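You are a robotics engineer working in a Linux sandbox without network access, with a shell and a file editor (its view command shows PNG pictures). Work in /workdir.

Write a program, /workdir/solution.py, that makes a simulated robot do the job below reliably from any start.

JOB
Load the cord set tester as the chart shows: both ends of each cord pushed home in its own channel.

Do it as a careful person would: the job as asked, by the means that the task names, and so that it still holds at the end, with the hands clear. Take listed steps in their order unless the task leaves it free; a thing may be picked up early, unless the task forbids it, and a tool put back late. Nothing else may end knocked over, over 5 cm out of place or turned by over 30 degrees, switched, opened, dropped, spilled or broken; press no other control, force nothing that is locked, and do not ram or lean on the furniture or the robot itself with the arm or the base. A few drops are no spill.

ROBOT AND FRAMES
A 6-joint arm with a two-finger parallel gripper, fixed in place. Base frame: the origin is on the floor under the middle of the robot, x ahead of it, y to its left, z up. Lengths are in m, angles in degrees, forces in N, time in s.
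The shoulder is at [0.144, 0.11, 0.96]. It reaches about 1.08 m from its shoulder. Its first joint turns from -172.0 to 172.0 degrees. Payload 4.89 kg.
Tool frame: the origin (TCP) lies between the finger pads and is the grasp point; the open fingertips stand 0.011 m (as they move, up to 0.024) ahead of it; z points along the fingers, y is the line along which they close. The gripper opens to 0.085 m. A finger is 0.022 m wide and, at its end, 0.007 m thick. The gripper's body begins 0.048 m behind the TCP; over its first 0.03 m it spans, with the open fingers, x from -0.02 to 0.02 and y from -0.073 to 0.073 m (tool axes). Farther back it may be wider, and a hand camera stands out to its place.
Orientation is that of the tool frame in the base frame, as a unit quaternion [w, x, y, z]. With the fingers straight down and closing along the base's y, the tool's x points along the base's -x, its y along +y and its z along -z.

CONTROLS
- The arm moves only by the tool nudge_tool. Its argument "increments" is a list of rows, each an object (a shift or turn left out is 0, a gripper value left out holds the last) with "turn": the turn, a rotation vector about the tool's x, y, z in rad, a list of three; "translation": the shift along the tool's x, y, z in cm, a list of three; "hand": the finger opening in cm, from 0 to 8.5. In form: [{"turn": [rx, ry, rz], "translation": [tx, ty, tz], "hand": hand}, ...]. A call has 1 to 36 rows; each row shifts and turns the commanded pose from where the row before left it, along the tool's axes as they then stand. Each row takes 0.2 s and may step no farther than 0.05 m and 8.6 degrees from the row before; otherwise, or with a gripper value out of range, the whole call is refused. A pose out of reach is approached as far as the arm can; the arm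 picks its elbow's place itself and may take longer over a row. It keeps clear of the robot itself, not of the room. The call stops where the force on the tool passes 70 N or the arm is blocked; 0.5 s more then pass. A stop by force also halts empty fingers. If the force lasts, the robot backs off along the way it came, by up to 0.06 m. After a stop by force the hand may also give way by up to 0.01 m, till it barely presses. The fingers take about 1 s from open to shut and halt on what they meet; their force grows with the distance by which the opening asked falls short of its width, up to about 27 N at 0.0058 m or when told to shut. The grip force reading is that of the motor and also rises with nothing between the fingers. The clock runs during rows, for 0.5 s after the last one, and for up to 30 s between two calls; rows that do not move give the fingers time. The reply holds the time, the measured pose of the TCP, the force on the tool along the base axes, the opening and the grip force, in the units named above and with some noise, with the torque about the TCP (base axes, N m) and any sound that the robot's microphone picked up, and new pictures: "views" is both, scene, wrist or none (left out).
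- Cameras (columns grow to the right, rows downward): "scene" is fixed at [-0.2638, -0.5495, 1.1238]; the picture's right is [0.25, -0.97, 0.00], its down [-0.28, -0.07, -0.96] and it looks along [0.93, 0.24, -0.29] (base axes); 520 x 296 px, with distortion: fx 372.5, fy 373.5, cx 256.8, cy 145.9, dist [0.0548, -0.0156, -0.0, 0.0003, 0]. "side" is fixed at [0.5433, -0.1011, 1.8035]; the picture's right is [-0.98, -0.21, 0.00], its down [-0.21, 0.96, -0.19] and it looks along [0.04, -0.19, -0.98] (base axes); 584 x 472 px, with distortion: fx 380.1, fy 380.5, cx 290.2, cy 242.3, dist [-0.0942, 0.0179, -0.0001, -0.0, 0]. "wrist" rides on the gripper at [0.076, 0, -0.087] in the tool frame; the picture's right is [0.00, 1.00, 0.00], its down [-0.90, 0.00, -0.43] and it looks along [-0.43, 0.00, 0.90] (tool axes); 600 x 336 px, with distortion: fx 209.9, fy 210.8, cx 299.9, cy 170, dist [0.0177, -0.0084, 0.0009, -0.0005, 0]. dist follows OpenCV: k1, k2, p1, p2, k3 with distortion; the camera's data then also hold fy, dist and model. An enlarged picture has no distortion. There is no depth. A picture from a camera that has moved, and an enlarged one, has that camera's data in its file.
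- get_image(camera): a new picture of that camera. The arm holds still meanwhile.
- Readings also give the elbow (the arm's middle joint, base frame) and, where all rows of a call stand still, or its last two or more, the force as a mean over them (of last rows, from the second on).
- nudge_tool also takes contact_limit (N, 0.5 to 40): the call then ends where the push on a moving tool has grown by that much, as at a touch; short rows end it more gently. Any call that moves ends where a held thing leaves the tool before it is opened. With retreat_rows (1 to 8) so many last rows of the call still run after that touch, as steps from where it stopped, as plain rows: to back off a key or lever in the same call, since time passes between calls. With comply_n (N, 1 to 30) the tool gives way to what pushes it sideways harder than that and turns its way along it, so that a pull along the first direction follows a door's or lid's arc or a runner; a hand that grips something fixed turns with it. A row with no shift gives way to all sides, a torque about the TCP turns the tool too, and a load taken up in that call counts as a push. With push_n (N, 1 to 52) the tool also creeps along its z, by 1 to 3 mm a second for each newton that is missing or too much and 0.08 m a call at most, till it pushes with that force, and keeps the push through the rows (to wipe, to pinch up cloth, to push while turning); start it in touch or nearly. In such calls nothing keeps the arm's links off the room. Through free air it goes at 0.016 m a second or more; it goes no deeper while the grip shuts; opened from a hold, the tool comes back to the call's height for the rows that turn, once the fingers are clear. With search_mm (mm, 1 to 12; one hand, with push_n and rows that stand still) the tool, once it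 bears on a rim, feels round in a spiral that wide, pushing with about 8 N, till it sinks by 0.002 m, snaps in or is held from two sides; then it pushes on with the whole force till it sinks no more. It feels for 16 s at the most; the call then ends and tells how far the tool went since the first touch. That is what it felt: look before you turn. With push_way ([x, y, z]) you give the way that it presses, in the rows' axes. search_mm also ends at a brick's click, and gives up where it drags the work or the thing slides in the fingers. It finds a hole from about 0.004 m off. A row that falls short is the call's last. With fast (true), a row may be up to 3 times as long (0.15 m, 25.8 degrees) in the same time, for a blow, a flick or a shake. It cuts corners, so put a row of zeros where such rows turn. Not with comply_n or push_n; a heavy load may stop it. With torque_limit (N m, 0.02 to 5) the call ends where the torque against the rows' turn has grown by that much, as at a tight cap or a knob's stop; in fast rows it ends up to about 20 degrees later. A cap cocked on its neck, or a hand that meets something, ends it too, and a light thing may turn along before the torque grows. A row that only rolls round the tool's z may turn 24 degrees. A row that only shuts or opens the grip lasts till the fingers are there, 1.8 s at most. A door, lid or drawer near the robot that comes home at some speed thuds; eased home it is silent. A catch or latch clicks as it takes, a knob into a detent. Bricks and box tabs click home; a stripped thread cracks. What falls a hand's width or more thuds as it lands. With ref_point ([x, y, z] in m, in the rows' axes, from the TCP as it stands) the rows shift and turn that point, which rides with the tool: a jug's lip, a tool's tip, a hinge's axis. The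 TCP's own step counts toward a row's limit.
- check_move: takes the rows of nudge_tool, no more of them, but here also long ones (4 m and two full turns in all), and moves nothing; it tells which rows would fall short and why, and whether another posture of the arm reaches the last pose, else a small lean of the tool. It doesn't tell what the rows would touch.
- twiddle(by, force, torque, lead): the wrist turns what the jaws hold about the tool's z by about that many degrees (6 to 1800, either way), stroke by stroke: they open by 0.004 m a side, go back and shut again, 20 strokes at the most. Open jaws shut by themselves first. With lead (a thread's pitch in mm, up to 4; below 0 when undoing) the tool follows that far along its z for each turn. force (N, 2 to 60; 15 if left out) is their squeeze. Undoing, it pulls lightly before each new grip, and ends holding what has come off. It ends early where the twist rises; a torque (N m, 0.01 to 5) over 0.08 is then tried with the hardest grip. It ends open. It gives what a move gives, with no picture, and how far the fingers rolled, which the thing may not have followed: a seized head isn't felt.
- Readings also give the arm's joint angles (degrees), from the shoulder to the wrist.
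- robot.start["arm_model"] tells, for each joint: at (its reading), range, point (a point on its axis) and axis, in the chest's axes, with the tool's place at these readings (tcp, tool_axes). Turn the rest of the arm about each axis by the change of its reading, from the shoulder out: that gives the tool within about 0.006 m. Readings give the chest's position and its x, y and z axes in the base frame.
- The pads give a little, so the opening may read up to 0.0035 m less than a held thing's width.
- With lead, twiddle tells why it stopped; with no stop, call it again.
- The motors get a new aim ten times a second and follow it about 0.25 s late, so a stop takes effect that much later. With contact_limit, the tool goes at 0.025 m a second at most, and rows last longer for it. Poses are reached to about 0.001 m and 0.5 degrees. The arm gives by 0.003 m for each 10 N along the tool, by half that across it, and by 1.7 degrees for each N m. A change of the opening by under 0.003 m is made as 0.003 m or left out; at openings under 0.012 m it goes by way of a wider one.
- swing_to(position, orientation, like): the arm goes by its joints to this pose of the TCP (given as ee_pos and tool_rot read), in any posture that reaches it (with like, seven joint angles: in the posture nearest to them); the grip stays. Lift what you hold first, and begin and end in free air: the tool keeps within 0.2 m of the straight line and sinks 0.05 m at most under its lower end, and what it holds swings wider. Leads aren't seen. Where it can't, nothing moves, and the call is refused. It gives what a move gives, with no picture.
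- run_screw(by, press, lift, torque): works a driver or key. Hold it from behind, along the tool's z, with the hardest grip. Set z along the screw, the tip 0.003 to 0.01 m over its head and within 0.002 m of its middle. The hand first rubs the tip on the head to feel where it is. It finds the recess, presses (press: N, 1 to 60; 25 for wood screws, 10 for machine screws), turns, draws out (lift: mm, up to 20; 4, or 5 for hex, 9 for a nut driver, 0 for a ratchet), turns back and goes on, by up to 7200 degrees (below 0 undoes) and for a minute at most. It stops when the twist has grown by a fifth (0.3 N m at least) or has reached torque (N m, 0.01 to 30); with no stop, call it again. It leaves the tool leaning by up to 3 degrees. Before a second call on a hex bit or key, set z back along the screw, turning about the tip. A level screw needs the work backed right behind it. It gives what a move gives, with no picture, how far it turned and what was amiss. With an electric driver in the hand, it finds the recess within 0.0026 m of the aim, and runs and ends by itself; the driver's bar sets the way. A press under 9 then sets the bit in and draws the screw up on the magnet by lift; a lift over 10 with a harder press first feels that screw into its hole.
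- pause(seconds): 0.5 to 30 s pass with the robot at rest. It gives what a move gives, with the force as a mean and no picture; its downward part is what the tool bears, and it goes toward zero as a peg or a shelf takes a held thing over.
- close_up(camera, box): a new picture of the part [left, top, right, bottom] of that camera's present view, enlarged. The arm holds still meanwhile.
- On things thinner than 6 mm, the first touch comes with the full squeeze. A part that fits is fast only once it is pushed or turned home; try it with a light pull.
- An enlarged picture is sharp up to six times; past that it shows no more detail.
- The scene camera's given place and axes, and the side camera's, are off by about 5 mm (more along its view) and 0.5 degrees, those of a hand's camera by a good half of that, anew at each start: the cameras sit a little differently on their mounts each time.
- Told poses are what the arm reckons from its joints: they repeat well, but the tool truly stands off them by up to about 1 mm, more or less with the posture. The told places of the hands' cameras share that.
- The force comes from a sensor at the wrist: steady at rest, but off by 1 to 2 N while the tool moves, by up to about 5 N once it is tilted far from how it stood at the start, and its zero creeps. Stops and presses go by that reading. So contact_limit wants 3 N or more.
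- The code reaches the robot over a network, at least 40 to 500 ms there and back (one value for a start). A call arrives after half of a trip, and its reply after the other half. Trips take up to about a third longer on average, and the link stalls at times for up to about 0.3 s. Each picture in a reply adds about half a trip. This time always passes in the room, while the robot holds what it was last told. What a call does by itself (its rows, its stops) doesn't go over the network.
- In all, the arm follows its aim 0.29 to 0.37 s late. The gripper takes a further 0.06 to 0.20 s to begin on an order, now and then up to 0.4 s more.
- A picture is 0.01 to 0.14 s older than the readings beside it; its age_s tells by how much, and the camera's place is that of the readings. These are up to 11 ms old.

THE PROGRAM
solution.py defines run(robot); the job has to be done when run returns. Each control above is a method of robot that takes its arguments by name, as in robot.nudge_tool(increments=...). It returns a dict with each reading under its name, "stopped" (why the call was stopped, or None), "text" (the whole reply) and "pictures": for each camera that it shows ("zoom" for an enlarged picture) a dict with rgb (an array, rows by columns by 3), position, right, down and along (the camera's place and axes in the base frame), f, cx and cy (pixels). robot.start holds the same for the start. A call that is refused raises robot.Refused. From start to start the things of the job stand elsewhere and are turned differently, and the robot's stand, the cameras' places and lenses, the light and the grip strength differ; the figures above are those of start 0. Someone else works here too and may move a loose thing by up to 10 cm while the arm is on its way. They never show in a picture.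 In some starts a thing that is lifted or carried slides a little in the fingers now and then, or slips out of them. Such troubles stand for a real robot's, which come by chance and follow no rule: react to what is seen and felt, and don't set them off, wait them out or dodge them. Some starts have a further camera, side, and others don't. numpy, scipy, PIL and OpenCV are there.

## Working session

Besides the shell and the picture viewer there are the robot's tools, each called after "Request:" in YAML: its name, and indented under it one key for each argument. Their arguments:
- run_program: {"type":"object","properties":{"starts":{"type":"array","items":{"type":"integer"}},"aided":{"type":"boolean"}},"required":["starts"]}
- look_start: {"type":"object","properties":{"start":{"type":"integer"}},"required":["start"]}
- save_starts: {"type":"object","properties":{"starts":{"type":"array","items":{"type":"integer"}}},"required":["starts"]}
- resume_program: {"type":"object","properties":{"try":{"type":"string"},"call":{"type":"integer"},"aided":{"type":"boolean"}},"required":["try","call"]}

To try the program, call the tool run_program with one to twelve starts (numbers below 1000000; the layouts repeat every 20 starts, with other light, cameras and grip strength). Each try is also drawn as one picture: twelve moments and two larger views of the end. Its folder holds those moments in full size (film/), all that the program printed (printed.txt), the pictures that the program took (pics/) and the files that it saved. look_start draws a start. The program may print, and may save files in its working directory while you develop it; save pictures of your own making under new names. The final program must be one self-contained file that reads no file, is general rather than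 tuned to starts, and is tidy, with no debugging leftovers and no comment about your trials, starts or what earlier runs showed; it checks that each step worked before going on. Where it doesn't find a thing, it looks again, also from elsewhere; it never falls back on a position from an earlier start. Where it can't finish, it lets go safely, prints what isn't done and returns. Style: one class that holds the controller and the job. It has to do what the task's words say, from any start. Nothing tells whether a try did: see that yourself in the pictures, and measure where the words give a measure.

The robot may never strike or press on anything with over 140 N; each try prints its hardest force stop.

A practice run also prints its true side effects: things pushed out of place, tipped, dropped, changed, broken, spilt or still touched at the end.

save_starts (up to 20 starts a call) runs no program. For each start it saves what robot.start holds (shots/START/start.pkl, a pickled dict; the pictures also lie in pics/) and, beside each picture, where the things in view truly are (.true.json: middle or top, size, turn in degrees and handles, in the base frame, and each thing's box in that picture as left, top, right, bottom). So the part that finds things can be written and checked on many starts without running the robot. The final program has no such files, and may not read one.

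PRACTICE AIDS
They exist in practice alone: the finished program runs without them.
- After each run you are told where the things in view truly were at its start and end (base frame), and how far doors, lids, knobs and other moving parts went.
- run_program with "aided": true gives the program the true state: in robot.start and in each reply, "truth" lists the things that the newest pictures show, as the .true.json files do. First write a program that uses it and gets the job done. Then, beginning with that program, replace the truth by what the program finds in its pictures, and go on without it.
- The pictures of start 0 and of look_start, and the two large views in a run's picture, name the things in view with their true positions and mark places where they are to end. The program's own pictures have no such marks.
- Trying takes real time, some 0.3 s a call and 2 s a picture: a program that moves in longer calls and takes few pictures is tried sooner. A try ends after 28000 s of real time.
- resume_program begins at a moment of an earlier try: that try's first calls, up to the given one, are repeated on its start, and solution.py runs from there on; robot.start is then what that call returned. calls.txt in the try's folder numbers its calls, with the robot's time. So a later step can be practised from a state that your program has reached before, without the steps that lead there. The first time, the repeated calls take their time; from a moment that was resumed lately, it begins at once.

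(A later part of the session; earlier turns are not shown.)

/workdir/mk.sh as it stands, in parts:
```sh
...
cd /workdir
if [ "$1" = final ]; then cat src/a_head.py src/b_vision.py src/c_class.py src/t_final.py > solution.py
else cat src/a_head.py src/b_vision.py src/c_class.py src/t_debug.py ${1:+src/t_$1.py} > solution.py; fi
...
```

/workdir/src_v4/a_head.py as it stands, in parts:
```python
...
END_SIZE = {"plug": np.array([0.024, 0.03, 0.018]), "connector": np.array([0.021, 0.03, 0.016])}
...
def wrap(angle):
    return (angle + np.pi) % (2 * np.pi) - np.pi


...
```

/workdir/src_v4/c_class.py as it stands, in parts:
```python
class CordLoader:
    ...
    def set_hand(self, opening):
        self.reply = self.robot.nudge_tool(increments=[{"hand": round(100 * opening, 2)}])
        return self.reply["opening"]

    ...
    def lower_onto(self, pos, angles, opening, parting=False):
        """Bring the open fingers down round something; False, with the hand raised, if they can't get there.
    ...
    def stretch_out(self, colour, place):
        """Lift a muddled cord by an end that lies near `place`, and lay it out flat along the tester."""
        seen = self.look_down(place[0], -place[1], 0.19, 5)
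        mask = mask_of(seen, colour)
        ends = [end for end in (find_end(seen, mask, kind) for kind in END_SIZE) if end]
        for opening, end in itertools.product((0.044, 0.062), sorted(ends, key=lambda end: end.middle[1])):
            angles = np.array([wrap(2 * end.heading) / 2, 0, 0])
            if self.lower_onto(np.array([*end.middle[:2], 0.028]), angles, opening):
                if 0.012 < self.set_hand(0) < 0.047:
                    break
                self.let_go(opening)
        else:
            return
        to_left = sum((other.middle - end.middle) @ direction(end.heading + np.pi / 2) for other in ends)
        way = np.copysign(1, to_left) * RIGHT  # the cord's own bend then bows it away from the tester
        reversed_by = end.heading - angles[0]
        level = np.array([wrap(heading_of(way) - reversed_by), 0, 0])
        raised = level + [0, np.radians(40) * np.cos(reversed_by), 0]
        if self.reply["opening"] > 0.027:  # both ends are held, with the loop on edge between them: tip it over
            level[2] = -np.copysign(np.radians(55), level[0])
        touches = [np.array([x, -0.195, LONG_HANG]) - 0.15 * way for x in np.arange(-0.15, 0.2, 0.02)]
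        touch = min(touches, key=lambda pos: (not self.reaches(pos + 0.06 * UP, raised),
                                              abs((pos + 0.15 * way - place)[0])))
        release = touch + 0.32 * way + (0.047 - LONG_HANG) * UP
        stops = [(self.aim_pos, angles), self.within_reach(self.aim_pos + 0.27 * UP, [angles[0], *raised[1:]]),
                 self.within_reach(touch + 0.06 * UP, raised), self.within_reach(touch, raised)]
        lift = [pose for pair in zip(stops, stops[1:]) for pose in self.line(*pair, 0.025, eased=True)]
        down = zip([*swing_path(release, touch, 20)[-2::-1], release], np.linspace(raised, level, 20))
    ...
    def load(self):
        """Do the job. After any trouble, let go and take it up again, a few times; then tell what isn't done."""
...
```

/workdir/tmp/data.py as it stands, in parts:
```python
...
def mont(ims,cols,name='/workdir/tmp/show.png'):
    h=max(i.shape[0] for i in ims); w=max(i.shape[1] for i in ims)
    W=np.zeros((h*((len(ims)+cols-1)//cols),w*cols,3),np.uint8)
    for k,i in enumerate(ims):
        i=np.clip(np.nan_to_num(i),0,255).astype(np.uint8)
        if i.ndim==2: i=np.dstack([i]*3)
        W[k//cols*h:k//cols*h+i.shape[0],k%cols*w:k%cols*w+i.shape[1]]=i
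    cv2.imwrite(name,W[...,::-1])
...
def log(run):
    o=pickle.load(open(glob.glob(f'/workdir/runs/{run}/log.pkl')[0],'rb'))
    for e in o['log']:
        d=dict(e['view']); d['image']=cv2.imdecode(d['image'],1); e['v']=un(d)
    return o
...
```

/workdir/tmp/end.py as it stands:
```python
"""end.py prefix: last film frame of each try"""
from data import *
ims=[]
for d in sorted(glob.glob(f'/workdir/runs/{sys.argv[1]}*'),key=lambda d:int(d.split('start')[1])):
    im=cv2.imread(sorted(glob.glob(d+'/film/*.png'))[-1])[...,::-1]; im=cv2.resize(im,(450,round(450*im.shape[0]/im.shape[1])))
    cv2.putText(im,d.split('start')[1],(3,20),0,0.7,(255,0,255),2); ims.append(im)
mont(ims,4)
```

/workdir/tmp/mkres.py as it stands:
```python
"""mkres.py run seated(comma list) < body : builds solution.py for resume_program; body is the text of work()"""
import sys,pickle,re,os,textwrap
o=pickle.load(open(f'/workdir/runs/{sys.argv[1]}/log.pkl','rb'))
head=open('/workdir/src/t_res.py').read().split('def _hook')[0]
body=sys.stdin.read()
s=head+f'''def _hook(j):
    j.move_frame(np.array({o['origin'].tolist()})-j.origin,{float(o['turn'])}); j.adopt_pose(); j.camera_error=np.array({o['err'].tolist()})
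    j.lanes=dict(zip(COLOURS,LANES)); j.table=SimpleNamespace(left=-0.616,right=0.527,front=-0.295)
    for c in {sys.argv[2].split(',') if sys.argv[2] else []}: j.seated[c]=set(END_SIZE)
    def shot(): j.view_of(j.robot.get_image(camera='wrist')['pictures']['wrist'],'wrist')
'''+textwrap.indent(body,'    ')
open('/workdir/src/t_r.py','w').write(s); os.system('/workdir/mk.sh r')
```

Request:
run_program:
  starts: [300,301,303,304,305,306,307,308,310,311,314,319]

```text
start 300: the program ran to its end; ended at 654 s after 333 calls; force stops 0; side effects: none; picture: runs/029_start300/film.png
truly, at the start (base frame, m): white cord middle [0.51, -0.268, 0.744]; white plug middle [0.612, -0.317, 0.749], turned -124.0 degrees; white connector middle [0.572, -0.362, 0.748], turned -132.0 degrees; orange cord middle [0.453, -0.36, 0.744]; orange plug middle [0.533, -0.44, 0.749], turned -149.0 degrees; orange connector middle [0.481, -0.469, 0.748], turned -157.0 degrees; black cord middle [0.647, -0.021, 0.742]; black plug middle [0.755, -0.054, 0.749], turned -115.0 degrees; black connector middle [0.722, -0.105, 0.748], turned -123.0 degrees; red cord middle [0.302, -0.486, 0.744]; red plug middle [0.409, -0.524, 0.749], turned -116.0 degrees; red connector middle [0.374, -0.573, 0.748], turned -124.0 degrees; yellow cord middle [0.663, -0.182, 0.744]; yellow plug middle [0.745, -0.261, 0.749], turned -150.0 degrees; yellow connector middle [0.693, -0.292, 0.748], turned -158.0 degrees
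truly, at the end (base frame, m): white cord middle [0.785, -0.128, 0.76]; white plug middle [0.877, -0.187, 0.78], turned -135.0 degrees; white connector middle [0.837, -0.226, 0.78], turned -135.0 degrees; orange cord middle [0.69, -0.223, 0.76]; orange plug middle [0.788, -0.275, 0.78], turned -135.0 degrees; orange connector middle [0.749, -0.314, 0.78], turned -135.0 degrees; black cord middle [0.61, -0.304, 0.76]; black plug middle [0.7, -0.363, 0.78], turned -135.0 degrees; black connector middle [0.66, -0.403, 0.78], turned -135.0 degrees; red cord middle [0.522, -0.392, 0.76]; red plug middle [0.612, -0.452, 0.78], turned -135.0 degrees; red connector middle [0.572, -0.491, 0.78], turned -135.0 degrees; yellow cord middle [0.423, -0.49, 0.761]; yellow plug middle [0.523, -0.54, 0.78], turned -135.0 degrees; yellow connector middle [0.483, -0.58, 0.78], turned -135.0 degrees
All cords are plugged in.

start 301: the program ran to its end; ended at 723 s after 333 calls; force stops 0; side effects: none; picture: runs/029_start301/film.png
truly, at the start (base frame, m): white cord middle [0.425, -0.362, 0.744]; white plug middle [0.508, -0.438, 0.749], turned -141.0 degrees; white connector middle [0.457, -0.47, 0.748], turned -149.0 degrees; orange cord middle [0.291, -0.506, 0.744]; orange plug middle [0.404, -0.512, 0.749], turned -107.0 degrees; orange connector middle [0.385, -0.569, 0.748], turned -115.0 degrees; black cord middle [0.626, -0.096, 0.744]; black plug middle [0.689, -0.19, 0.749], turned -153.0 degrees; black connector middle [0.632, -0.209, 0.748], turned -161.0 degrees; red cord middle [0.236, -0.605, 0.744]; red plug middle [0.319, -0.681, 0.749], turned -139.0 degrees; red connector middle [0.268, -0.713, 0.748], turned -146.0 degrees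; yellow cord middle [0.485, -0.277, 0.744]; yellow plug middle [0.592, -0.313, 0.749], turned -125.0 degrees; yellow connector middle [0.559, -0.363, 0.748], turned -133.0 degrees
truly, at the end (base frame, m): white cord middle [0.679, -0.234, 0.761]; white plug middle [0.771, -0.293, 0.78], turned -135.0 degrees; white connector middle [0.731, -0.332, 0.78], turned -135.0 degrees; orange cord middle [0.585, -0.328, 0.761]; orange plug middle [0.682, -0.381, 0.78], turned -135.0 degrees; orange connector middle [0.642, -0.42, 0.78], turned -135.0 degrees; black cord middle [0.504, -0.41, 0.761]; black plug middle [0.594, -0.469, 0.78], turned -135.0 degrees; black connector middle [0.554, -0.509, 0.78], turned -135.0 degrees; red cord middle [0.416, -0.498, 0.76]; red plug middle [0.506, -0.558, 0.78], turned -135.0 degrees; red connector middle [0.466, -0.597, 0.78], turned -135.0 degrees; yellow cord middle [0.317, -0.595, 0.761]; yellow plug middle [0.417, -0.646, 0.78], turned -135.0 degrees; yellow connector middle [0.377, -0.686, 0.78], turned -135.0 degrees; loading chart middle [0.698, -0.745, 0.873], turned -138.0 degrees
All cords are plugged in.

start 303: the program ran to its end; ended at 621 s after 333 calls; force stops 0; side effects: none; picture: runs/029_start303/film.png
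truly, at the start (base frame, m): white cord middle [0.455, -0.219, 0.744]; white plug middle [0.568, -0.224, 0.749], turned -101.0 degrees; white connector middle [0.549, -0.281, 0.748], turned -109.0 degrees; orange cord middle [0.355, -0.275, 0.744]; orange plug middle [0.455, -0.326, 0.749], turned -131.0 degrees; orange connector middle [0.415, -0.37, 0.748], turned -139.0 degrees; black cord middle [0.615, 0.017, 0.744]; black plug middle [0.728, 0.008, 0.749], turned -102.0 degrees; black connector middle [0.706, -0.049, 0.748], turned -110.0 degrees; red cord middle [0.233, -0.479, 0.744]; red plug middle [0.344, -0.498, 0.749], turned -106.0 degrees; red connector middle [0.319, -0.552, 0.748], turned -114.0 degrees; yellow cord middle [0.573, -0.073, 0.744]; yellow plug middle [0.676, -0.119, 0.749], turned -131.0 degrees; yellow connector middle [0.638, -0.165, 0.748], turned -139.0 degrees
truly, at the end (base frame, m): white cord middle [0.715, -0.057, 0.761]; white plug middle [0.806, -0.116, 0.78], turned -135.0 degrees; white connector middle [0.766, -0.155, 0.78], turned -135.0 degrees; orange cord middle [0.62, -0.152, 0.76]; orange plug middle [0.718, -0.204, 0.78], turned -135.0 degrees; orange connector middle [0.678, -0.243, 0.78], turned -135.0 degrees; black cord middle [0.539, -0.233, 0.76]; black plug middle [0.629, -0.293, 0.78], turned -135.0 degrees; black connector middle [0.589, -0.332, 0.78], turned -135.0 degrees; red cord middle [0.452, -0.321, 0.76]; red plug middle [0.541, -0.381, 0.78], turned -135.0 degrees; red connector middle [0.501, -0.42, 0.78], turned -135.0 degrees; yellow cord middle [0.353, -0.419, 0.761]; yellow plug middle [0.453, -0.469, 0.78], turned -135.0 degrees; yellow connector middle [0.413, -0.509, 0.78], turned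 -135.0 degrees
All cords are plugged in.

start 304: the program ran to its end; ended at 582 s after 333 calls; force stops 0; side effects: none; picture: runs/029_start304/film.png
truly, at the start (base frame, m): white cord middle [0.549, -0.204, 0.744]; white plug middle [0.613, -0.297, 0.749], turned -154.0 degrees; white connector middle [0.556, -0.316, 0.748], turned -162.0 degrees; orange cord middle [0.384, -0.32, 0.744]; orange plug middle [0.448, -0.414, 0.749], turned -160.0 degrees; orange connector middle [0.391, -0.433, 0.748], turned -168.0 degrees; black cord middle [0.676, -0.01, 0.744]; black plug middle [0.745, -0.099, 0.749], turned -150.0 degrees; black connector middle [0.69, -0.121, 0.748], turned -157.0 degrees; red cord middle [0.328, -0.425, 0.744]; red plug middle [0.382, -0.523, 0.749], turned -157.0 degrees; red connector middle [0.324, -0.537, 0.748], turned -165.0 degrees; yellow cord middle [0.628, -0.14, 0.744]; yellow plug middle [0.706, -0.222, 0.749], turned -153.0 degrees; yellow connector middle [0.653, -0.25, 0.748], turned -161.0 degrees
truly, at the end (base frame, m): white cord middle [0.715, -0.128, 0.761]; white plug middle [0.806, -0.186, 0.78], turned -135.0 degrees; white connector middle [0.766, -0.226, 0.78], turned -135.0 degrees; orange cord middle [0.62, -0.222, 0.761]; orange plug middle [0.718, -0.275, 0.78], turned -135.0 degrees; orange connector middle [0.678, -0.314, 0.78], turned -135.0 degrees; black cord middle [0.539, -0.304, 0.76]; black plug middle [0.629, -0.363, 0.78], turned -135.0 degrees; black connector middle [0.589, -0.403, 0.78], turned -135.0 degrees; red cord middle [0.452, -0.391, 0.761]; red plug middle [0.541, -0.452, 0.78], turned -135.0 degrees; red connector middle [0.501, -0.491,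 0.78], turned -135.0 degrees; yellow cord middle [0.353, -0.489, 0.761]; yellow plug middle [0.453, -0.54, 0.78], turned -135.0 degrees; yellow connector middle [0.413, -0.579, 0.78], turned -135.0 degrees
All cords are plugged in.

start 305: the program ran to its end; ended at 666 s after 370 calls; force stops 0; side effects: none; picture: runs/029_start305/film.png
truly, at the start (base frame, m): white cord middle [0.537, -0.268, 0.744]; white plug middle [0.626, -0.337, 0.749], turned -136.0 degrees; white connector middle [0.578, -0.373, 0.748], turned -144.0 degrees; orange cord middle [0.411, -0.429, 0.744]; orange plug middle [0.495, -0.459, 0.749], turned -97.0 degrees; orange connector middle [0.487, -0.519, 0.748], turned -105.0 degrees; black cord middle [0.797, -0.047, 0.744]; black plug middle [0.878, -0.126, 0.749], turned -142.0 degrees; black connector middle [0.826, -0.156, 0.748], turned -150.0 degrees; red cord middle [0.32, -0.379, 0.743]; red plug middle [0.37, -0.481, 0.749], turned -160.0 degrees; red connector middle [0.31, -0.491, 0.748], turned -168.0 degrees; yellow cord middle [0.705, -0.136, 0.744]; yellow plug middle [0.757, -0.236, 0.749], turned -169.0 degrees; yellow connector middle [0.698, -0.249, 0.748], turned -177.0 degrees
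truly, at the end (base frame, m): white cord middle [0.75, -0.163, 0.761]; white plug middle [0.841, -0.222, 0.78], turned -135.0 degrees; white connector middle [0.802, -0.261, 0.78], turned -135.0 degrees; orange cord middle [0.698, -0.238, 0.76]; orange plug middle [0.753, -0.31, 0.779], turned -136.0 degrees; orange connector middle [0.713, -0.35, 0.78], turned -135.0 degrees; black cord middle [0.579, -0.338, 0.761]; black plug middle [0.665, -0.399, 0.78], turned -135.0 degrees; black connector middle [0.625, -0.438, 0.78], turned -135.0 degrees; red cord middle [0.488, -0.427, 0.77]; red plug middle [0.576, -0.487, 0.78], turned -135.0 degrees; red connector middle [0.536, -0.527, 0.78], turned -135.0 degrees; yellow cord middle [0.388, -0.525, 0.761]; yellow plug middle [0.488, -0.576, 0.78], turned -135.0 degrees; yellow connector middle [0.448, -0.615, 0.78], turned -135.0 degrees
All cords are plugged in.

start 306: the program ran to its end; ended at 570 s after 333 calls; force stops 0; side effects: none; picture: runs/029_start306/film.png
truly, at the start (base frame, m): white cord middle [0.363, -0.273, 0.744]; white plug middle [0.452, -0.342, 0.749], turned -136.0 degrees; white connector middle [0.404, -0.378, 0.748], turned -144.0 degrees; orange cord middle [0.31, -0.393, 0.744]; orange plug middle [0.397, -0.466, 0.749], turned -144.0 degrees; orange connector middle [0.347, -0.5, 0.748], turned -152.0 degrees; black cord middle [0.597, -0.1, 0.744]; black plug middle [0.68, -0.176, 0.749], turned -140.0 degrees; black connector middle [0.629, -0.208, 0.748], turned -148.0 degrees; red cord middle [0.128, -0.438, 0.743]; red plug middle [0.218, -0.506, 0.749], turned -133.0 degrees; red connector middle [0.17, -0.542, 0.748], turned -141.0 degrees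; yellow cord middle [0.433, -0.155, 0.744]; yellow plug middle [0.52, -0.227, 0.749], turned -146.0 degrees; yellow connector middle [0.471, -0.261, 0.748], turned -154.0 degrees
truly, at the end (base frame, m): white cord middle [0.609, -0.163, 0.761]; white plug middle [0.7, -0.222, 0.78], turned -135.0 degrees; white connector middle [0.66, -0.261, 0.78], turned -135.0 degrees; orange cord middle [0.514, -0.258, 0.761]; orange plug middle [0.612, -0.31, 0.78], turned -135.0 degrees; orange connector middle [0.572, -0.35, 0.78], turned -135.0 degrees; black cord middle [0.433, -0.34, 0.76]; black plug middle [0.523, -0.399, 0.78], turned -135.0 degrees; black connector middle [0.483, -0.438, 0.78], turned -135.0 degrees; red cord middle [0.347, -0.428, 0.773]; red plug middle [0.435, -0.487, 0.78], turned -135.0 degrees; red connector middle [0.395, -0.527, 0.78], turned -135.0 degrees; yellow cord middle [0.247, -0.525, 0.761]; yellow plug middle [0.347, -0.576, 0.78], turned -135.0 degrees; yellow connector middle [0.307, -0.615, 0.78], turned -135.0 degrees
All cords are plugged in.

start 307: the program ran to its end; ended at 686 s after 333 calls; force stops 0; side effects: none; picture: runs/029_start307/film.png
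truly, at the start (base frame, m): white cord middle [0.532, -0.261, 0.745]; white plug middle [0.632, -0.315, 0.749], turned -127.0 degrees; white connector middle [0.59, -0.359, 0.748], turned -134.0 degrees; orange cord middle [0.39, -0.361, 0.744]; orange plug middle [0.496, -0.401, 0.749], turned -125.0 degrees; orange connector middle [0.461, -0.45, 0.748], turned -133.0 degrees; black cord middle [0.715, -0.117, 0.744]; black plug middle [0.813, -0.173, 0.749], turned -127.0 degrees; black connector middle [0.769, -0.215, 0.748], turned -135.0 degrees; red cord middle [0.327, -0.501, 0.744]; red plug middle [0.439, -0.516, 0.749], turned -104.0 degrees; red connector middle [0.415, -0.571, 0.748], turned -112.0 degrees; yellow cord middle [0.609, -0.24, 0.744]; yellow plug middle [0.722, -0.241, 0.749], turned -107.0 degrees; yellow connector middle [0.706, -0.299, 0.748], turned -115.0 degrees
truly, at the end (base frame, m): white cord middle [0.75, -0.163, 0.76]; white plug middle [0.841, -0.222, 0.78], turned -135.0 degrees; white connector middle [0.802, -0.261, 0.78], turned -135.0 degrees; orange cord middle [0.655, -0.258, 0.761]; orange plug middle [0.753, -0.31, 0.78], turned -135.0 degrees; orange connector middle [0.713, -0.35, 0.78], turned -135.0 degrees; black cord middle [0.575, -0.339, 0.76]; black plug middle [0.665, -0.399, 0.78], turned -135.0 degrees; black connector middle [0.625, -0.438, 0.78], turned -135.0 degrees; red cord middle [0.487, -0.427, 0.76]; red plug middle [0.576, -0.487, 0.78], turned -135.0 degrees; red connector middle [0.536, -0.526, 0.78], turned -135.0 degrees; yellow cord middle [0.388, -0.525, 0.761]; yellow plug middle [0.488, -0.576, 0.78], turned -135.0 degrees; yellow connector middle [0.448, -0.615, 0.78], turned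 -135.0 degrees
All cords are plugged in.

start 308: the program ran to its end; ended at 647 s after 333 calls; force stops 0; side effects: none; picture: runs/029_start308/film.png
truly, at the start (base frame, m): white cord middle [0.444, -0.297, 0.744]; white plug middle [0.557, -0.304, 0.749], turned -102.0 degrees; white connector middle [0.537, -0.361, 0.748], turned -110.0 degrees; orange cord middle [0.335, -0.396, 0.744]; orange plug middle [0.446, -0.404, 0.749], turned -102.0 degrees; orange connector middle [0.432, -0.463, 0.748], turned -110.0 degrees; black cord middle [0.67, -0.022, 0.744]; black plug middle [0.732, -0.116, 0.749], turned -154.0 degrees; black connector middle [0.675, -0.134, 0.748], turned -162.0 degrees; red cord middle [0.221, -0.417, 0.743]; red plug middle [0.331, -0.442, 0.749], turned -110.0 degrees; red connector middle [0.301, -0.495, 0.748], turned -118.0 degrees; yellow cord middle [0.57, -0.194, 0.744]; yellow plug middle [0.669, -0.249, 0.749], turned -135.0 degrees; yellow connector middle [0.627, -0.291, 0.748], turned -143.0 degrees
truly, at the end (base frame, m): white cord middle [0.714, -0.128, 0.762]; white plug middle [0.806, -0.187, 0.78], turned -135.0 degrees; white connector middle [0.766, -0.226, 0.78], turned -135.0 degrees; orange cord middle [0.628, -0.212, 0.762]; orange plug middle [0.718, -0.275, 0.78], turned -135.0 degrees; orange connector middle [0.678, -0.314, 0.78], turned -135.0 degrees; black cord middle [0.539, -0.304, 0.761]; black plug middle [0.629, -0.363, 0.78], turned -135.0 degrees; black connector middle [0.589, -0.403, 0.78], turned -135.0 degrees; red cord middle [0.452, -0.391, 0.764]; red plug middle [0.541, -0.452, 0.78], turned -135.0 degrees; red connector middle [0.501, -0.491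, 0.78], turned -135.0 degrees; yellow cord middle [0.353, -0.489, 0.761]; yellow plug middle [0.453, -0.54, 0.78], turned -135.0 degrees; yellow connector middle [0.413, -0.579, 0.78], turned -135.0 degrees
All cords are plugged in.

start 310: the program ran to its end; ended at 620 s after 339 calls; force stops 0; side effects: none; picture: runs/029_start310/film.png
truly, at the start (base frame, m): white cord middle [0.427, -0.349, 0.744]; white plug middle [0.51, -0.426, 0.749], turned -141.0 degrees; white connector middle [0.458, -0.457, 0.748], turned -149.0 degrees; orange cord middle [0.276, -0.473, 0.744]; orange plug middle [0.383, -0.51, 0.749], turned -123.0 degrees; orange connector middle [0.349, -0.559, 0.748], turned -131.0 degrees; black cord middle [0.707, -0.096, 0.744]; black plug middle [0.781, -0.181, 0.749], turned -146.0 degrees; black connector middle [0.727, -0.207, 0.748], turned -154.0 degrees; red cord middle [0.161, -0.548, 0.744]; red plug middle [0.273, -0.56, 0.749], turned -103.0 degrees; red connector middle [0.25, -0.616, 0.748], turned -111.0 degrees; yellow cord middle [0.505, -0.172, 0.744]; yellow plug middle [0.587, -0.251, 0.749], turned -150.0 degrees; yellow connector middle [0.535, -0.281, 0.748], turned -158.0 degrees
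truly, at the end (base frame, m): white cord middle [0.644, -0.199, 0.762]; white plug middle [0.735, -0.257, 0.78], turned -135.0 degrees; white connector middle [0.695, -0.297, 0.78], turned -135.0 degrees; orange cord middle [0.549, -0.293, 0.761]; orange plug middle [0.647, -0.346, 0.78], turned -135.0 degrees; orange connector middle [0.607, -0.385, 0.78], turned -135.0 degrees; black cord middle [0.468, -0.375, 0.76]; black plug middle [0.559, -0.434, 0.78], turned -135.0 degrees; black connector middle [0.519, -0.474, 0.78], turned -135.0 degrees; red cord middle [0.381, -0.463, 0.76]; red plug middle [0.47, -0.523, 0.78], turned -135.0 degrees; red connector middle [0.43, -0.562, 0.78], turned -135.0 degrees; yellow cord middle [0.282, -0.56, 0.761]; yellow plug middle [0.382, -0.611, 0.78], turned -135.0 degrees; yellow connector middle [0.342, -0.65, 0.78], turned -135.0 degrees
All cords are plugged in.

start 311: the program ran to its end; ended at 992 s after 441 calls; force stops 0; side effects: none; picture: runs/029_start311/film.png
truly, at the start (base frame, m): white cord middle [0.472, -0.227, 0.744]; white plug middle [0.584, -0.255, 0.749], turned -112.0 degrees; white connector middle [0.548, -0.307, 0.749], turned -121.0 degrees; orange cord middle [0.444, -0.281, 0.745]; orange plug middle [0.527, -0.356, 0.749], turned -146.0 degrees; orange connector middle [0.48, -0.391, 0.748], turned -155.0 degrees; black cord middle [0.74, 0.051, 0.744]; black plug middle [0.804, -0.042, 0.749], turned -153.0 degrees; black connector middle [0.747, -0.062, 0.748], turned -161.0 degrees; red cord middle [0.313, -0.37, 0.744]; red plug middle [0.386, -0.456, 0.749], turned -146.0 degrees; red connector middle [0.331, -0.481, 0.748], turned -154.0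 degrees; yellow cord middle [0.571, -0.101, 0.744]; yellow plug middle [0.678, -0.136, 0.749], turned -125.0 degrees; yellow connector middle [0.645, -0.186, 0.748], turned -133.0 degrees
truly, at the end (base frame, m): white cord middle [0.75, -0.092, 0.761]; white plug middle [0.842, -0.151, 0.78], turned -135.0 degrees; white connector middle [0.802, -0.19, 0.78], turned -135.0 degrees; orange cord middle [0.655, -0.186, 0.762]; orange plug middle [0.753, -0.24, 0.78], turned -135.0 degrees; orange connector middle [0.713, -0.279, 0.78], turned -135.0 degrees; black cord middle [0.574, -0.268, 0.76]; black plug middle [0.665, -0.328, 0.78], turned -135.0 degrees; black connector middle [0.625, -0.367, 0.78], turned -135.0 degrees; red cord middle [0.487, -0.356, 0.761]; red plug middle [0.576, -0.416, 0.78], turned -135.0 degrees; red connector middle [0.536, -0.456, 0.78], turned -135.0 degrees; yellow cord middle [0.388, -0.454, 0.761]; yellow plug middle [0.488, -0.505, 0.78], turned -135.0 degrees; yellow connector middle [0.448, -0.544, 0.78], turned -135.0 degrees
All cords are plugged in.

start 314: the program ran to its end; ended at 641 s after 384 calls; force stops 0; side effects: none; picture: runs/029_start314/film.png
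truly, at the start (base frame, m): white cord middle [0.647, -0.269, 0.744]; white plug middle [0.731, -0.344, 0.749], turned -142.0 degrees; white connector middle [0.68, -0.376, 0.748], turned -148.0 degrees; orange cord middle [0.513, -0.396, 0.744]; orange plug middle [0.623, -0.42, 0.749], turned -117.0 degrees; orange connector middle [0.595, -0.473, 0.748], turned -125.0 degrees; black cord middle [0.732, -0.076, 0.744]; black plug middle [0.834, -0.125, 0.749], turned -123.0 degrees; black connector middle [0.793, -0.17, 0.748], turned -131.0 degrees; red cord middle [0.365, -0.429, 0.744]; red plug middle [0.45, -0.503, 0.749], turned -138.0 degrees; red connector middle [0.399, -0.536, 0.748], turned -146.0 degrees; yellow cord middle [0.657, -0.181, 0.745]; yellow plug middle [0.76, -0.223, 0.749], turned -128.0 degrees; yellow connector middle [0.729, -0.27, 0.748], turned -137.0 degrees
truly, at the end (base frame, m): white cord middle [0.821, -0.163, 0.76]; white plug middle [0.912, -0.222, 0.779], turned -135.0 degrees; white connector middle [0.872, -0.261, 0.78], turned -135.0 degrees; orange cord middle [0.726, -0.257, 0.761]; orange plug middle [0.824, -0.31, 0.78], turned -135.0 degrees; orange connector middle [0.784, -0.35, 0.78], turned -135.0 degrees; black cord middle [0.645, -0.339, 0.761]; black plug middle [0.735, -0.399, 0.78], turned -135.0 degrees; black connector middle [0.695, -0.438, 0.78], turned -135.0 degrees; red cord middle [0.557, -0.427, 0.761]; red plug middle [0.647, -0.487, 0.78], turned -135.0 degrees; red connector middle [0.607, -0.526, 0.78], turned -135.0 degrees; yellow cord middle [0.459, -0.525, 0.761]; yellow plug middle [0.559, -0.575, 0.78], turned -135.0 degrees; yellow connector middle [0.519, -0.615, 0.78], turned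 -135.0 degrees; loading chart middle [0.841, -0.662, 0.873], turned -135.0 degrees
All cords are plugged in.

start 319: the program ran to its end; ended at 741 s after 387 calls; force stops 0; side effects: none; picture: runs/029_start319/film.png
truly, at the start (base frame, m): white cord middle [0.432, -0.356, 0.744]; white plug middle [0.541, -0.387, 0.749], turned -114.0 degrees; white connector middle [0.509, -0.438, 0.748], turned -122.0 degrees; orange cord middle [0.373, -0.462, 0.744]; orange plug middle [0.474, -0.514, 0.749], turned -132.0 degrees; orange connector middle [0.433, -0.558, 0.748], turned -140.0 degrees; black cord middle [0.607, -0.202, 0.745]; black plug middle [0.721, -0.19, 0.749], turned -91.0 degrees; black connector middle [0.707, -0.249, 0.748], turned -99.0 degrees; red cord middle [0.209, -0.562, 0.744]; red plug middle [0.312, -0.608, 0.749], turned -120.0 degrees; red connector middle [0.273, -0.654, 0.748], turned -128.0 degrees; yellow cord middle [0.575, -0.24, 0.745]; yellow plug middle [0.653, -0.322, 0.749], turned -152.0 degrees; yellow connector middle [0.599, -0.35, 0.748], turned -160.0 degrees
truly, at the end (base frame, m): white cord middle [0.679, -0.234, 0.761]; white plug middle [0.771, -0.293, 0.78], turned -135.0 degrees; white connector middle [0.731, -0.332, 0.78], turned -135.0 degrees; orange cord middle [0.585, -0.328, 0.761]; orange plug middle [0.682, -0.381, 0.78], turned -135.0 degrees; orange connector middle [0.643, -0.42, 0.78], turned -135.0 degrees; black cord middle [0.504, -0.408, 0.765]; black plug middle [0.594, -0.469, 0.78], turned -135.0 degrees; black connector middle [0.554, -0.509, 0.78], turned -135.0 degrees; red cord middle [0.416, -0.498, 0.761]; red plug middle [0.506, -0.558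, 0.78], turned -135.0 degrees; red connector middle [0.466, -0.597, 0.78], turned -135.0 degrees; yellow cord middle [0.317, -0.595, 0.761]; yellow plug middle [0.417, -0.646, 0.78], turned -135.0 degrees; yellow connector middle [0.377, -0.686, 0.78], turned -135.0 degrees
All cords are plugged in.
```

```bash
cd /workdir; python3 tmp/seq.py 029; grep -h "heard: [a-oq-rt-z]" runs/029*/log.txt | grep -v None | cut -c1-100; grep -l chart shots/*/pics/*.true.json | head -20 | while read f; do python3 - "$f" <<'E'
import json,sys
d=json.load(open(sys.argv[1])); d=d if isinstance(d,list) else d.get('things',d)
print(sys.argv[1].split('/')[1],[ (t.get('middle'),t.get('turn')) for t in d if 'chart' in str(t.get('name'))],end='; ')
E
done; cd tmp; python3 end.py 029
```

```text
029_start300 | 50:w-0.36 | 94:o0.447 | 135:r0.125 + + | 234:y0.25 + + | 334:o-0.12 + + | 439:b0.0 + + | 538:w-0.25 + +
029_start301 | 55:b-0.49 | 99:w-0.25 + + | 208:o-0.37 | 256:r0.125 + + | 364:y0.25 + + | 476:o-0.12 + + | 584:b0.0 + +
029_start303 | 45:w-0.43 | 89:b0.0 + + | 187:o-0.29 | 229:r0.125 + + | 322:y0.25 + + | 417:o-0.12 + + | 509:w-0.25 + +
029_start304 | 44:w-0.45 | 84:b0.0 + + | 176:o-0.30 | 216:r0.125 + + | 303:y0.25 + + | 392:o-0.12 + + | 478:w-0.25 + +
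029_start305 | 44:w0.403 | 87:b0.0 + + | 180:o-0.39 | 223:r0.125 + fail294 + | 334:y0.25 + + | 426:o-0.12 + miss497 + | 532:w-0.25 + p10 fail606 p-2 +
029_start306 | 40:w-0.44 | 80:b0.0 + + | 169:w-0.25 + + | 256:o-0.42 | 296:r0.125 + + | 384:y0.25 + + | 470:o-0.12 + +
029_start307 | 51:w-0.40 | 96:o0.419 | 140:r0.125 + + | 244:y0.25 + + | 352:o-0.12 + + | 463:b0.0 + + | 565:w-0.25 + +
029_start308 | 47:w-0.44 | 92:o0.418 | 132:r0.125 + + | 232:y0.25 + + | 331:o-0.12 + + | 434:b0.0 + + | 532:w-0.25 + +
029_start310 | 44:w-0.48 | 87:b0.0 + + | 184:o-0.32 | 226:r0.125 + + | 317:y0.25 + + | 417:o-0.12 + + | 506:w-0.25 + +
029_start311 | 51:b-0.44 | 96:r0.448 | 138:y0.25 + + | 244:o-0.12 + + | 352:w-0.25 LOST388 | 400:w-0.25 noloop | 458:STRETCH-w | 467:w-0.25 noloop | 485:w-0.25 noloop | 545:STRETCH-w | 567:b0.0 + + | 740:STRETCH-w | 749:w-0.25 + + | 866:r0.125 + +
029_start314 | 41:o0.418 | 82:r0.125 + + | 170:y0.25 fail217 + + | 280:w-0.15 | 314:b0.0 fail366 + + | 430:w-0.25 + + | 512:o-0.12 + fail587 +
029_start319 | 46:w-0.43 | 90:b0.0 + nolane151 unplug177 | 186:b0.0 + + | 279:o0.430 | 319:r0.125 + + | 414:y0.25 + + | 531:w-0.25 + + | 624:o-0.12 + +
16 [(None, None)]; 16 [(None, None)]; 16 [(None, None)]; 23 [(None, None)]; 23 [(None, None)]; 23 [(None, None)]; 
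```

View /workdir/tmp/show.png

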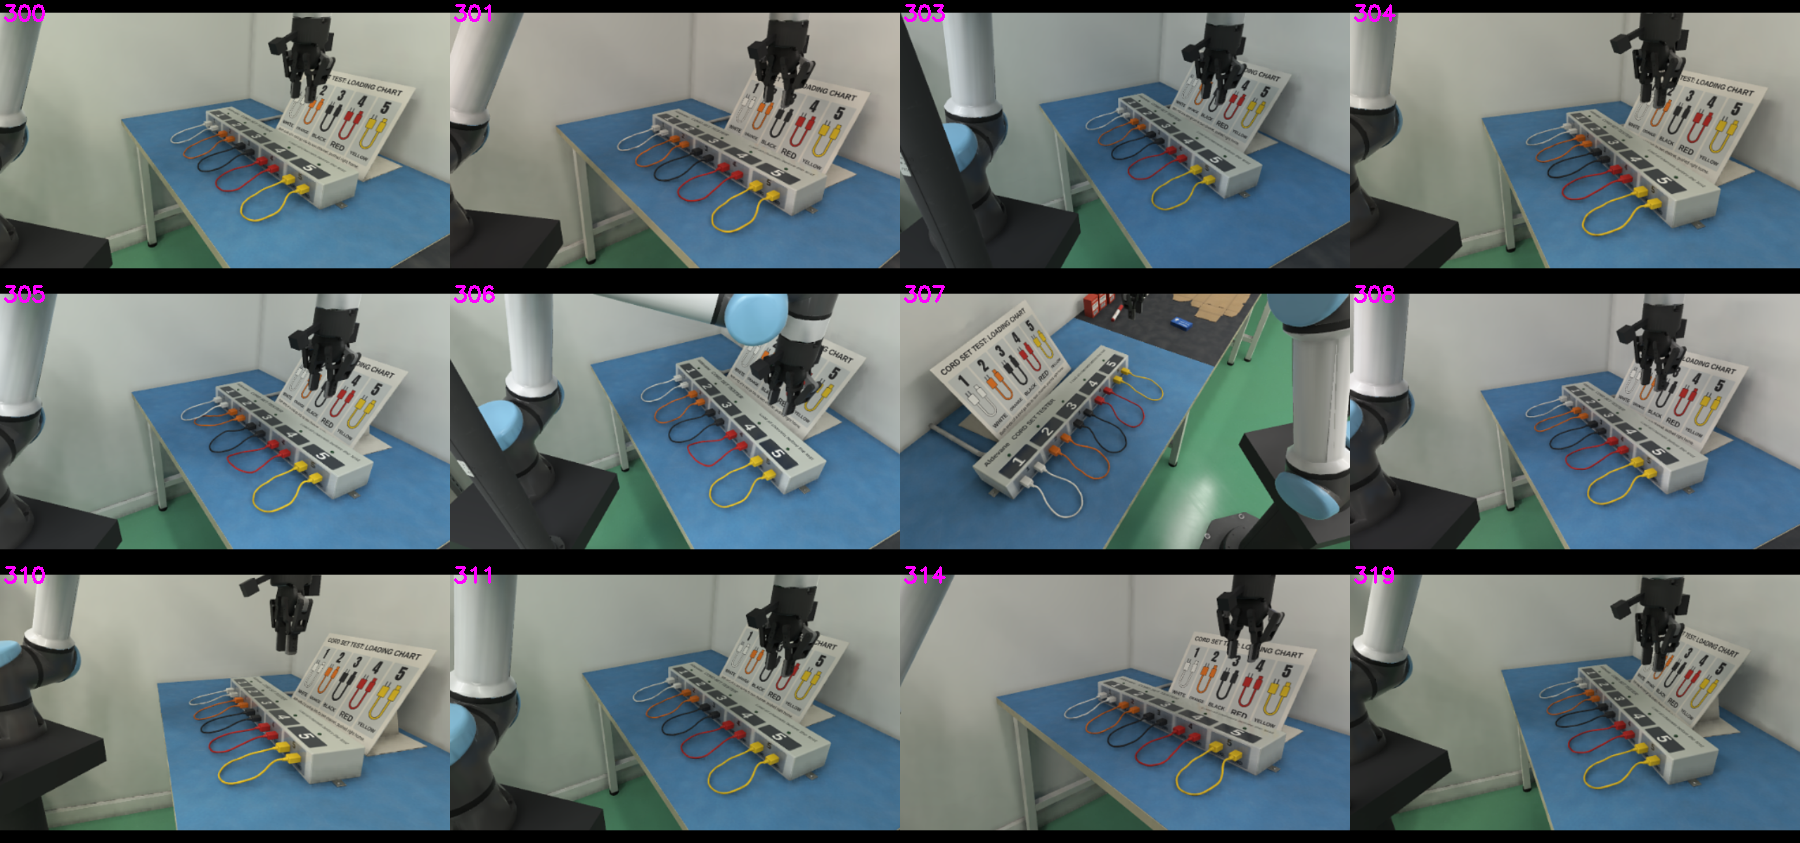

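```bash
cd /workdir; grep -v _shift runs/029_start305/log.txt | sed -n '/^t426 next/,/^t532 next/p' | cut -c1-140; grep -v _shift runs/029_start311/log.txt | sed -n '/^t352 next/,/^t749 next/p' | grep -v "inspect\|gauge\|push_home\|take_end\|heard: snap" | cut -c1-140; cd tmp; python3 - <<'E'
from data import *
ims=[]
for r,ts in (('029_start305',(462,487,499,509,513,527)),('029_start319',(128,151)),('029_start311',(347,394,410,462,476,492,551,668))):
    o=log(r)
    for t in ts:
        es=[e for e in o['log'] if not('survey' in e['who'] and abs(e['v'].pos[0])>0.1 and r[-3:]!='311')]
        if r[-3:]=='311': es=[e for e in es if 'survey' in e['who'] and e['v'].pos[0]<-0.2 and e['v'].pos[0]>-0.3]
        e=min(es,key=lambda e:abs(e['t']-t))
        im=np.ascontiguousarray(e['v'].image[::-1,::-1].astype(np.uint8)); cv2.putText(im,'%s %.0f'%(r[-3:],e['t']),(3,330),0,0.7,(255,0,255),2); ims.append(cv2.resize(im,None,fx=.75,fy=.75))
mont(ims,4)
E
```

```text
t426 next_move  -> ['orange', -0.125] 
t439 take_loop  -> 1.5708 open 4.3
t456 carry ['orange', -0.125] -> True 
t459 find_in_lane ['orange'] -> plug [-137.3 -118.3    9. ] 36° s0.93 
t470 take_end ['plug', array([-137.3, -118.3,    9. ])] -> True open 23.9
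t470 gauge_grip ['orange', 'plug [-137.3 -118.3    9. ] 36° s0.93'] -> True pitch 0.0 grip [-0.7  0.8 18.5]
     t478 stop:  heard: None F [ 1.1 -1.1 -0.7] open 0.0239 y -11.3
     t481 stop:  heard: snap F [  2.9 -18.9   2.6] open 0.0239 y 1.3
t482 push_home ['orange', 'plug'] -> True 
t487 find_in_lane ['orange'] -> connector [ -64.6 -115.7    8. ] 28° s0.91 
     t495 stop: in row 4: the force on the tool changed by as much a heard: None F [-0.2 -0.1  0.7] open 0.038 y -101.0
t497 take_end ['connector', array([ -64.6, -115.7,    8. ])] -> False open 38.0
t499 find_in_lane ['orange'] -> connector [ -65.8 -105.4    8. ] -34° s0.92 
t509 take_end ['connector', array([ -65.8, -105.4,    8. ])] -> True open 21.2
t509 gauge_grip ['orange', 'connector [ -65.8 -105.4    8. ] -34° s0.92'] -> True pitch 0.0 grip [-1.1  1.  22.5]
     t516 stop:  heard: None F [ 0.  -0.3 -0.8] open 0.0212 y -10.7
     t519 stop:  heard: snap F [  0.7 -17.1   3.7] open 0.0209 y 1.1
t520 push_home ['orange', 'connector'] -> True 
t532 survey  -> [['white'], ['white']] 
t532 next_move  -> ['white', -0.25] 
t352 next_move  -> ['white', -0.25] 
t365 take_loop  -> -1.5708 open 4.0
     t388 stop: in row 27: the held thing left the tool; the command heard: None F [-0.2 -0.1  0.6] open 0.0 y -98.6
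t391 carry ['white', -0.25] -> False 
t400 survey  -> [['white', 'black', 'red'], ['white', 'black', 'red']] 
t400 next_move  -> ['white', -0.25] 
t408 take_loop  -> None open 24.4
t408 carry ['white', -0.25] -> False 
t419 survey  -> [['white', 'black', 'red'], ['white', 'black', 'red']] 
     t433 stop: in row 11: the force on the tool changed by as much  heard: None F [0.5 0.4 2.6] open 0.0448 y -80.2
     t441 stop: in row 11: the force on the tool changed by as much  heard: None F [-0.5  0.8  3.1] open 0.0448 y -69.5
     t449 stop: in row 11: the force on the tool changed by as much  heard: None F [0.  0.  1.3] open 0.062 y -81.0
     t456 stop: in row 11: the force on the tool changed by as much  heard: None F [-0.5 -0.1  3.1] open 0.062 y -69.6
t458 stretch_out ['white', array([-217.3,  -82.1,    2.3])] -> None 
t467 survey  -> [['white', 'black', 'red'], ['white', 'black', 'red']] 
t467 next_move  -> ['white', -0.25] 
t474 take_loop  -> None open 24.4
t474 carry ['white', -0.25] -> False 
t485 survey  -> [['white', 'black', 'red'], ['white', 'black', 'red']] 
t485 next_move  -> ['white', -0.25] 
t493 take_loop  -> None open 24.4
t493 carry ['white', -0.25] -> False 
t504 survey  -> [['white', 'black', 'red'], ['white', 'black', 'red']] 
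     t520 stop: in row 11: the force on the tool changed by as much  heard: None F [0.3 0.3 2.1] open 0.044 y -86.8
     t528 stop: in row 11: the force on the tool changed by as much  heard: None F [-0.6  0.4  2.8] open 0.044 y -72.6
     t536 stop: in row 11: the force on the tool changed by as much  heard: None F [-0.  -1.1  3.4] open 0.062 y -87.0
     t543 stop: in row 11: the force on the tool changed by as much  heard: None F [0.  0.6 0.7] open 0.062 y -73.2
t545 stretch_out ['white', array([-219.8,  -85.7,    2.3])] -> None 
t567 survey  -> [['black', 'red'], ['white', 'black', 'red']] 
t567 next_move  -> ['black', 0.0] 
t580 take_loop  -> 1.5708 open 4.0
t601 carry ['black', 0.0] -> True 
t605 find_in_lane ['black'] -> plug [-45.5 -98.1   9. ] 14° s0.87 
     t625 stop:  heard: None F [ 0.5 -1.8  2.3] open 0.024 y -11.7
t636 find_in_lane ['black'] -> connector [ 37.6 -87.1   8. ] -18° s0.85 
     t655 stop:  heard: None F [ 0.3 -0.3  1.5] open 0.0208 y -10.8
t684 survey  -> [['red'], ['white', 'red']] 
     t697 stop: in row 11: the force on the tool changed by as much  heard: None F [0.3 0.1 2. ] open 0.0444 y -94.4
     t722 stop:  heard: None F [ 0.6 -1.6 -0.5] open 0.0268 y -126.2
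     t736 stop:  heard: None F [-0.2  0.5  1.1] open 0.024 y -181.7
t740 stretch_out ['white', array([-221.1,  -88.4,    2.3])] -> None 
t749 survey  -> [['white', 'red'], ['white', 'red']] 
t749 next_move  -> ['white', -0.25] 
```

View /workdir/tmp/show.png

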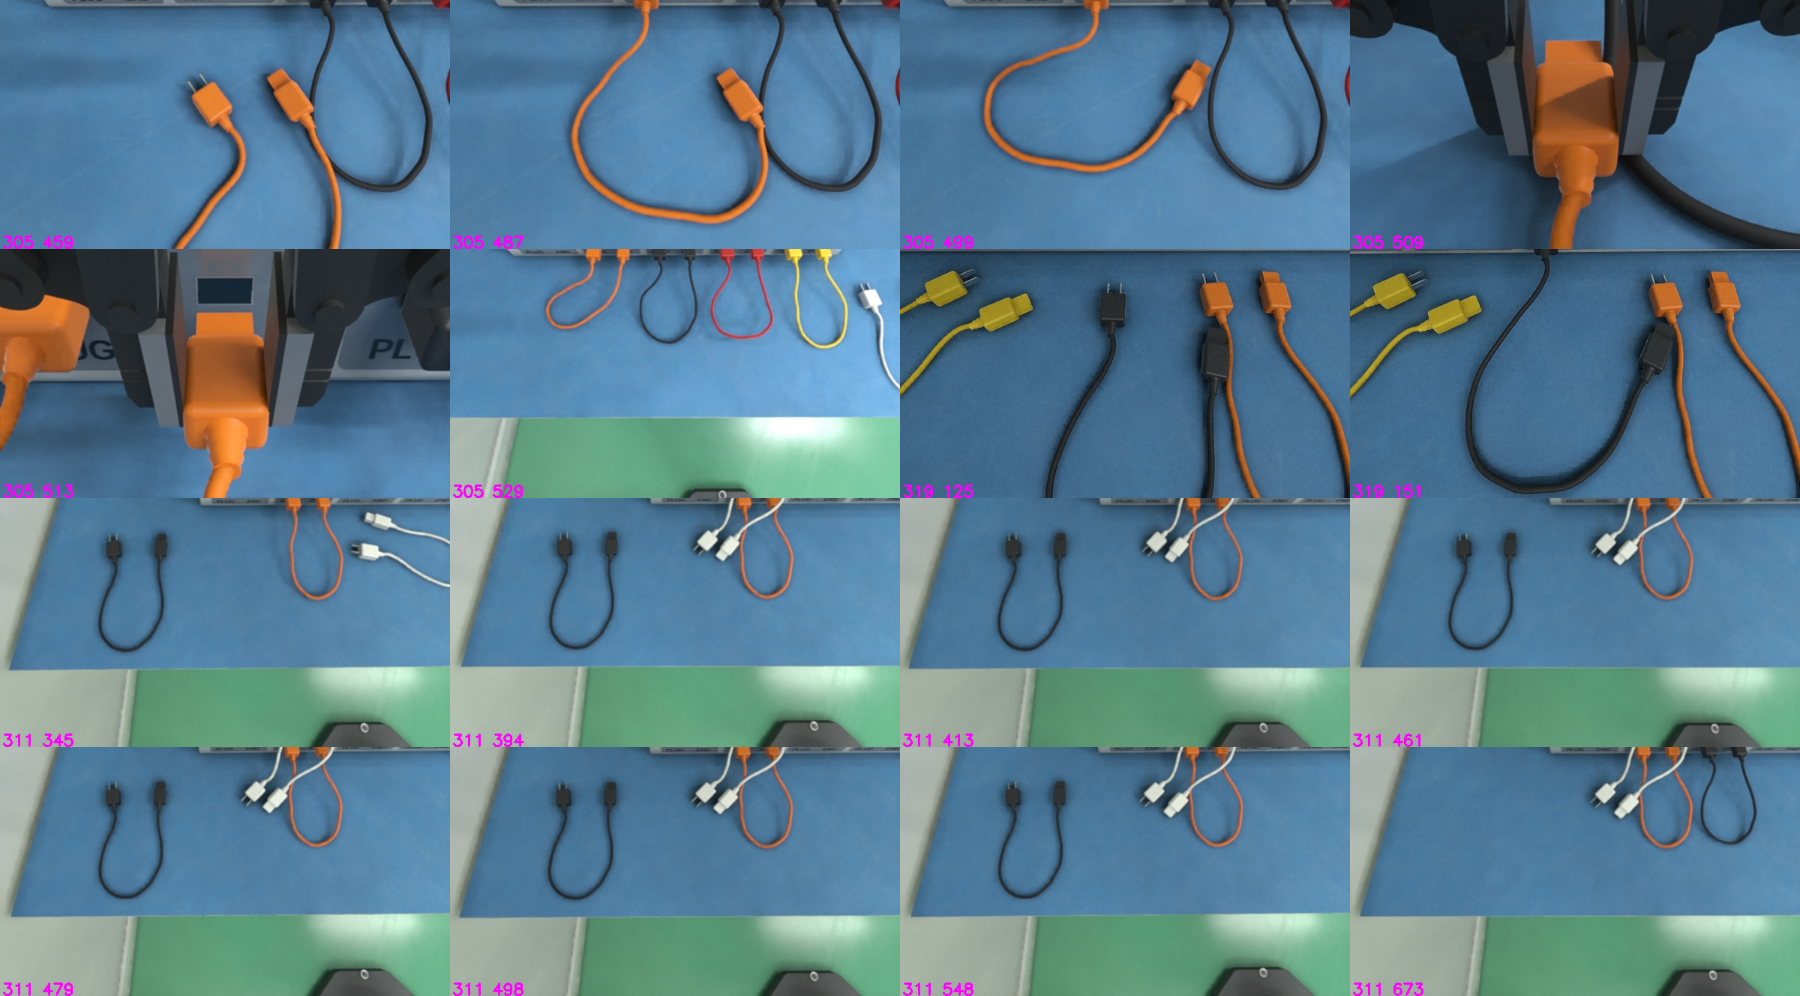

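```bash
cd /workdir; cat > tmp/sub.py <<'E'
def sub(p,pairs):
    p='/workdir/src/'+p; s=open(p).read()
    for a,b in pairs:
        assert s.count(a)==1,(s.count(a),a)
        s=s.replace(a,b)
    open(p,'w').write(s)
E
cd tmp; python3 - <<'E'
from sub import sub
sub('c_class.py',[
('''itertools.product((0.044, 0.062), sorted(ends, key=lambda end: end.middle[1])):
            angles = np.array([wrap(2 * end.heading) / 2, 0, 0])
            if self.lower_onto(np.array([*end.middle[:2], 0.028]), angles, opening):
                if 0.012 < self.set_hand(0) < 0.047:
''','''itertools.product((0.044, 0.032, 0.075), sorted(ends, key=lambda end: end.middle[1])):
            angles = np.array([wrap(2 * end.heading) / 2, 0, 0])
            together = [other.middle for other in ends if np.linalg.norm(other.middle - end.middle) < opening - 0.025]
            if self.lower_onto(np.array([*np.mean(together, 0)[:2], 0.028]), angles, opening):
                if 0.012 < self.set_hand(0) < 0.052:
'''),
('''        if self.reply["opening"] > 0.027:  # both ends are held, with the loop on edge between them: tip it over
''','''        if 0.027 < self.reply["opening"] < 0.041:  # both ends are held on edge, and so is the loop: tip it over
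'''),
])
E
cd ..; awk '$2>405 && $2<424' runs/029_start311/calls.txt | tr '\n' ';'; python3 tmp/mkres.py 029_start311 orange,yellow <<'E'
j.fumbles['white']=2
j.undone=lambda:[k for k in END_SIZE if k not in j.seated['white']]
j.all_home=lambda:True
E
```

```text
180 407.8 s nudge_tool;181 408.2 s close_up;182 412.8 s nudge_tool;183 413.1 s close_up;184 415.8 s nudge_tool;185 416.2 s close_up;186 419.1 s nudge_tool;187 419.4 s close_up;
```

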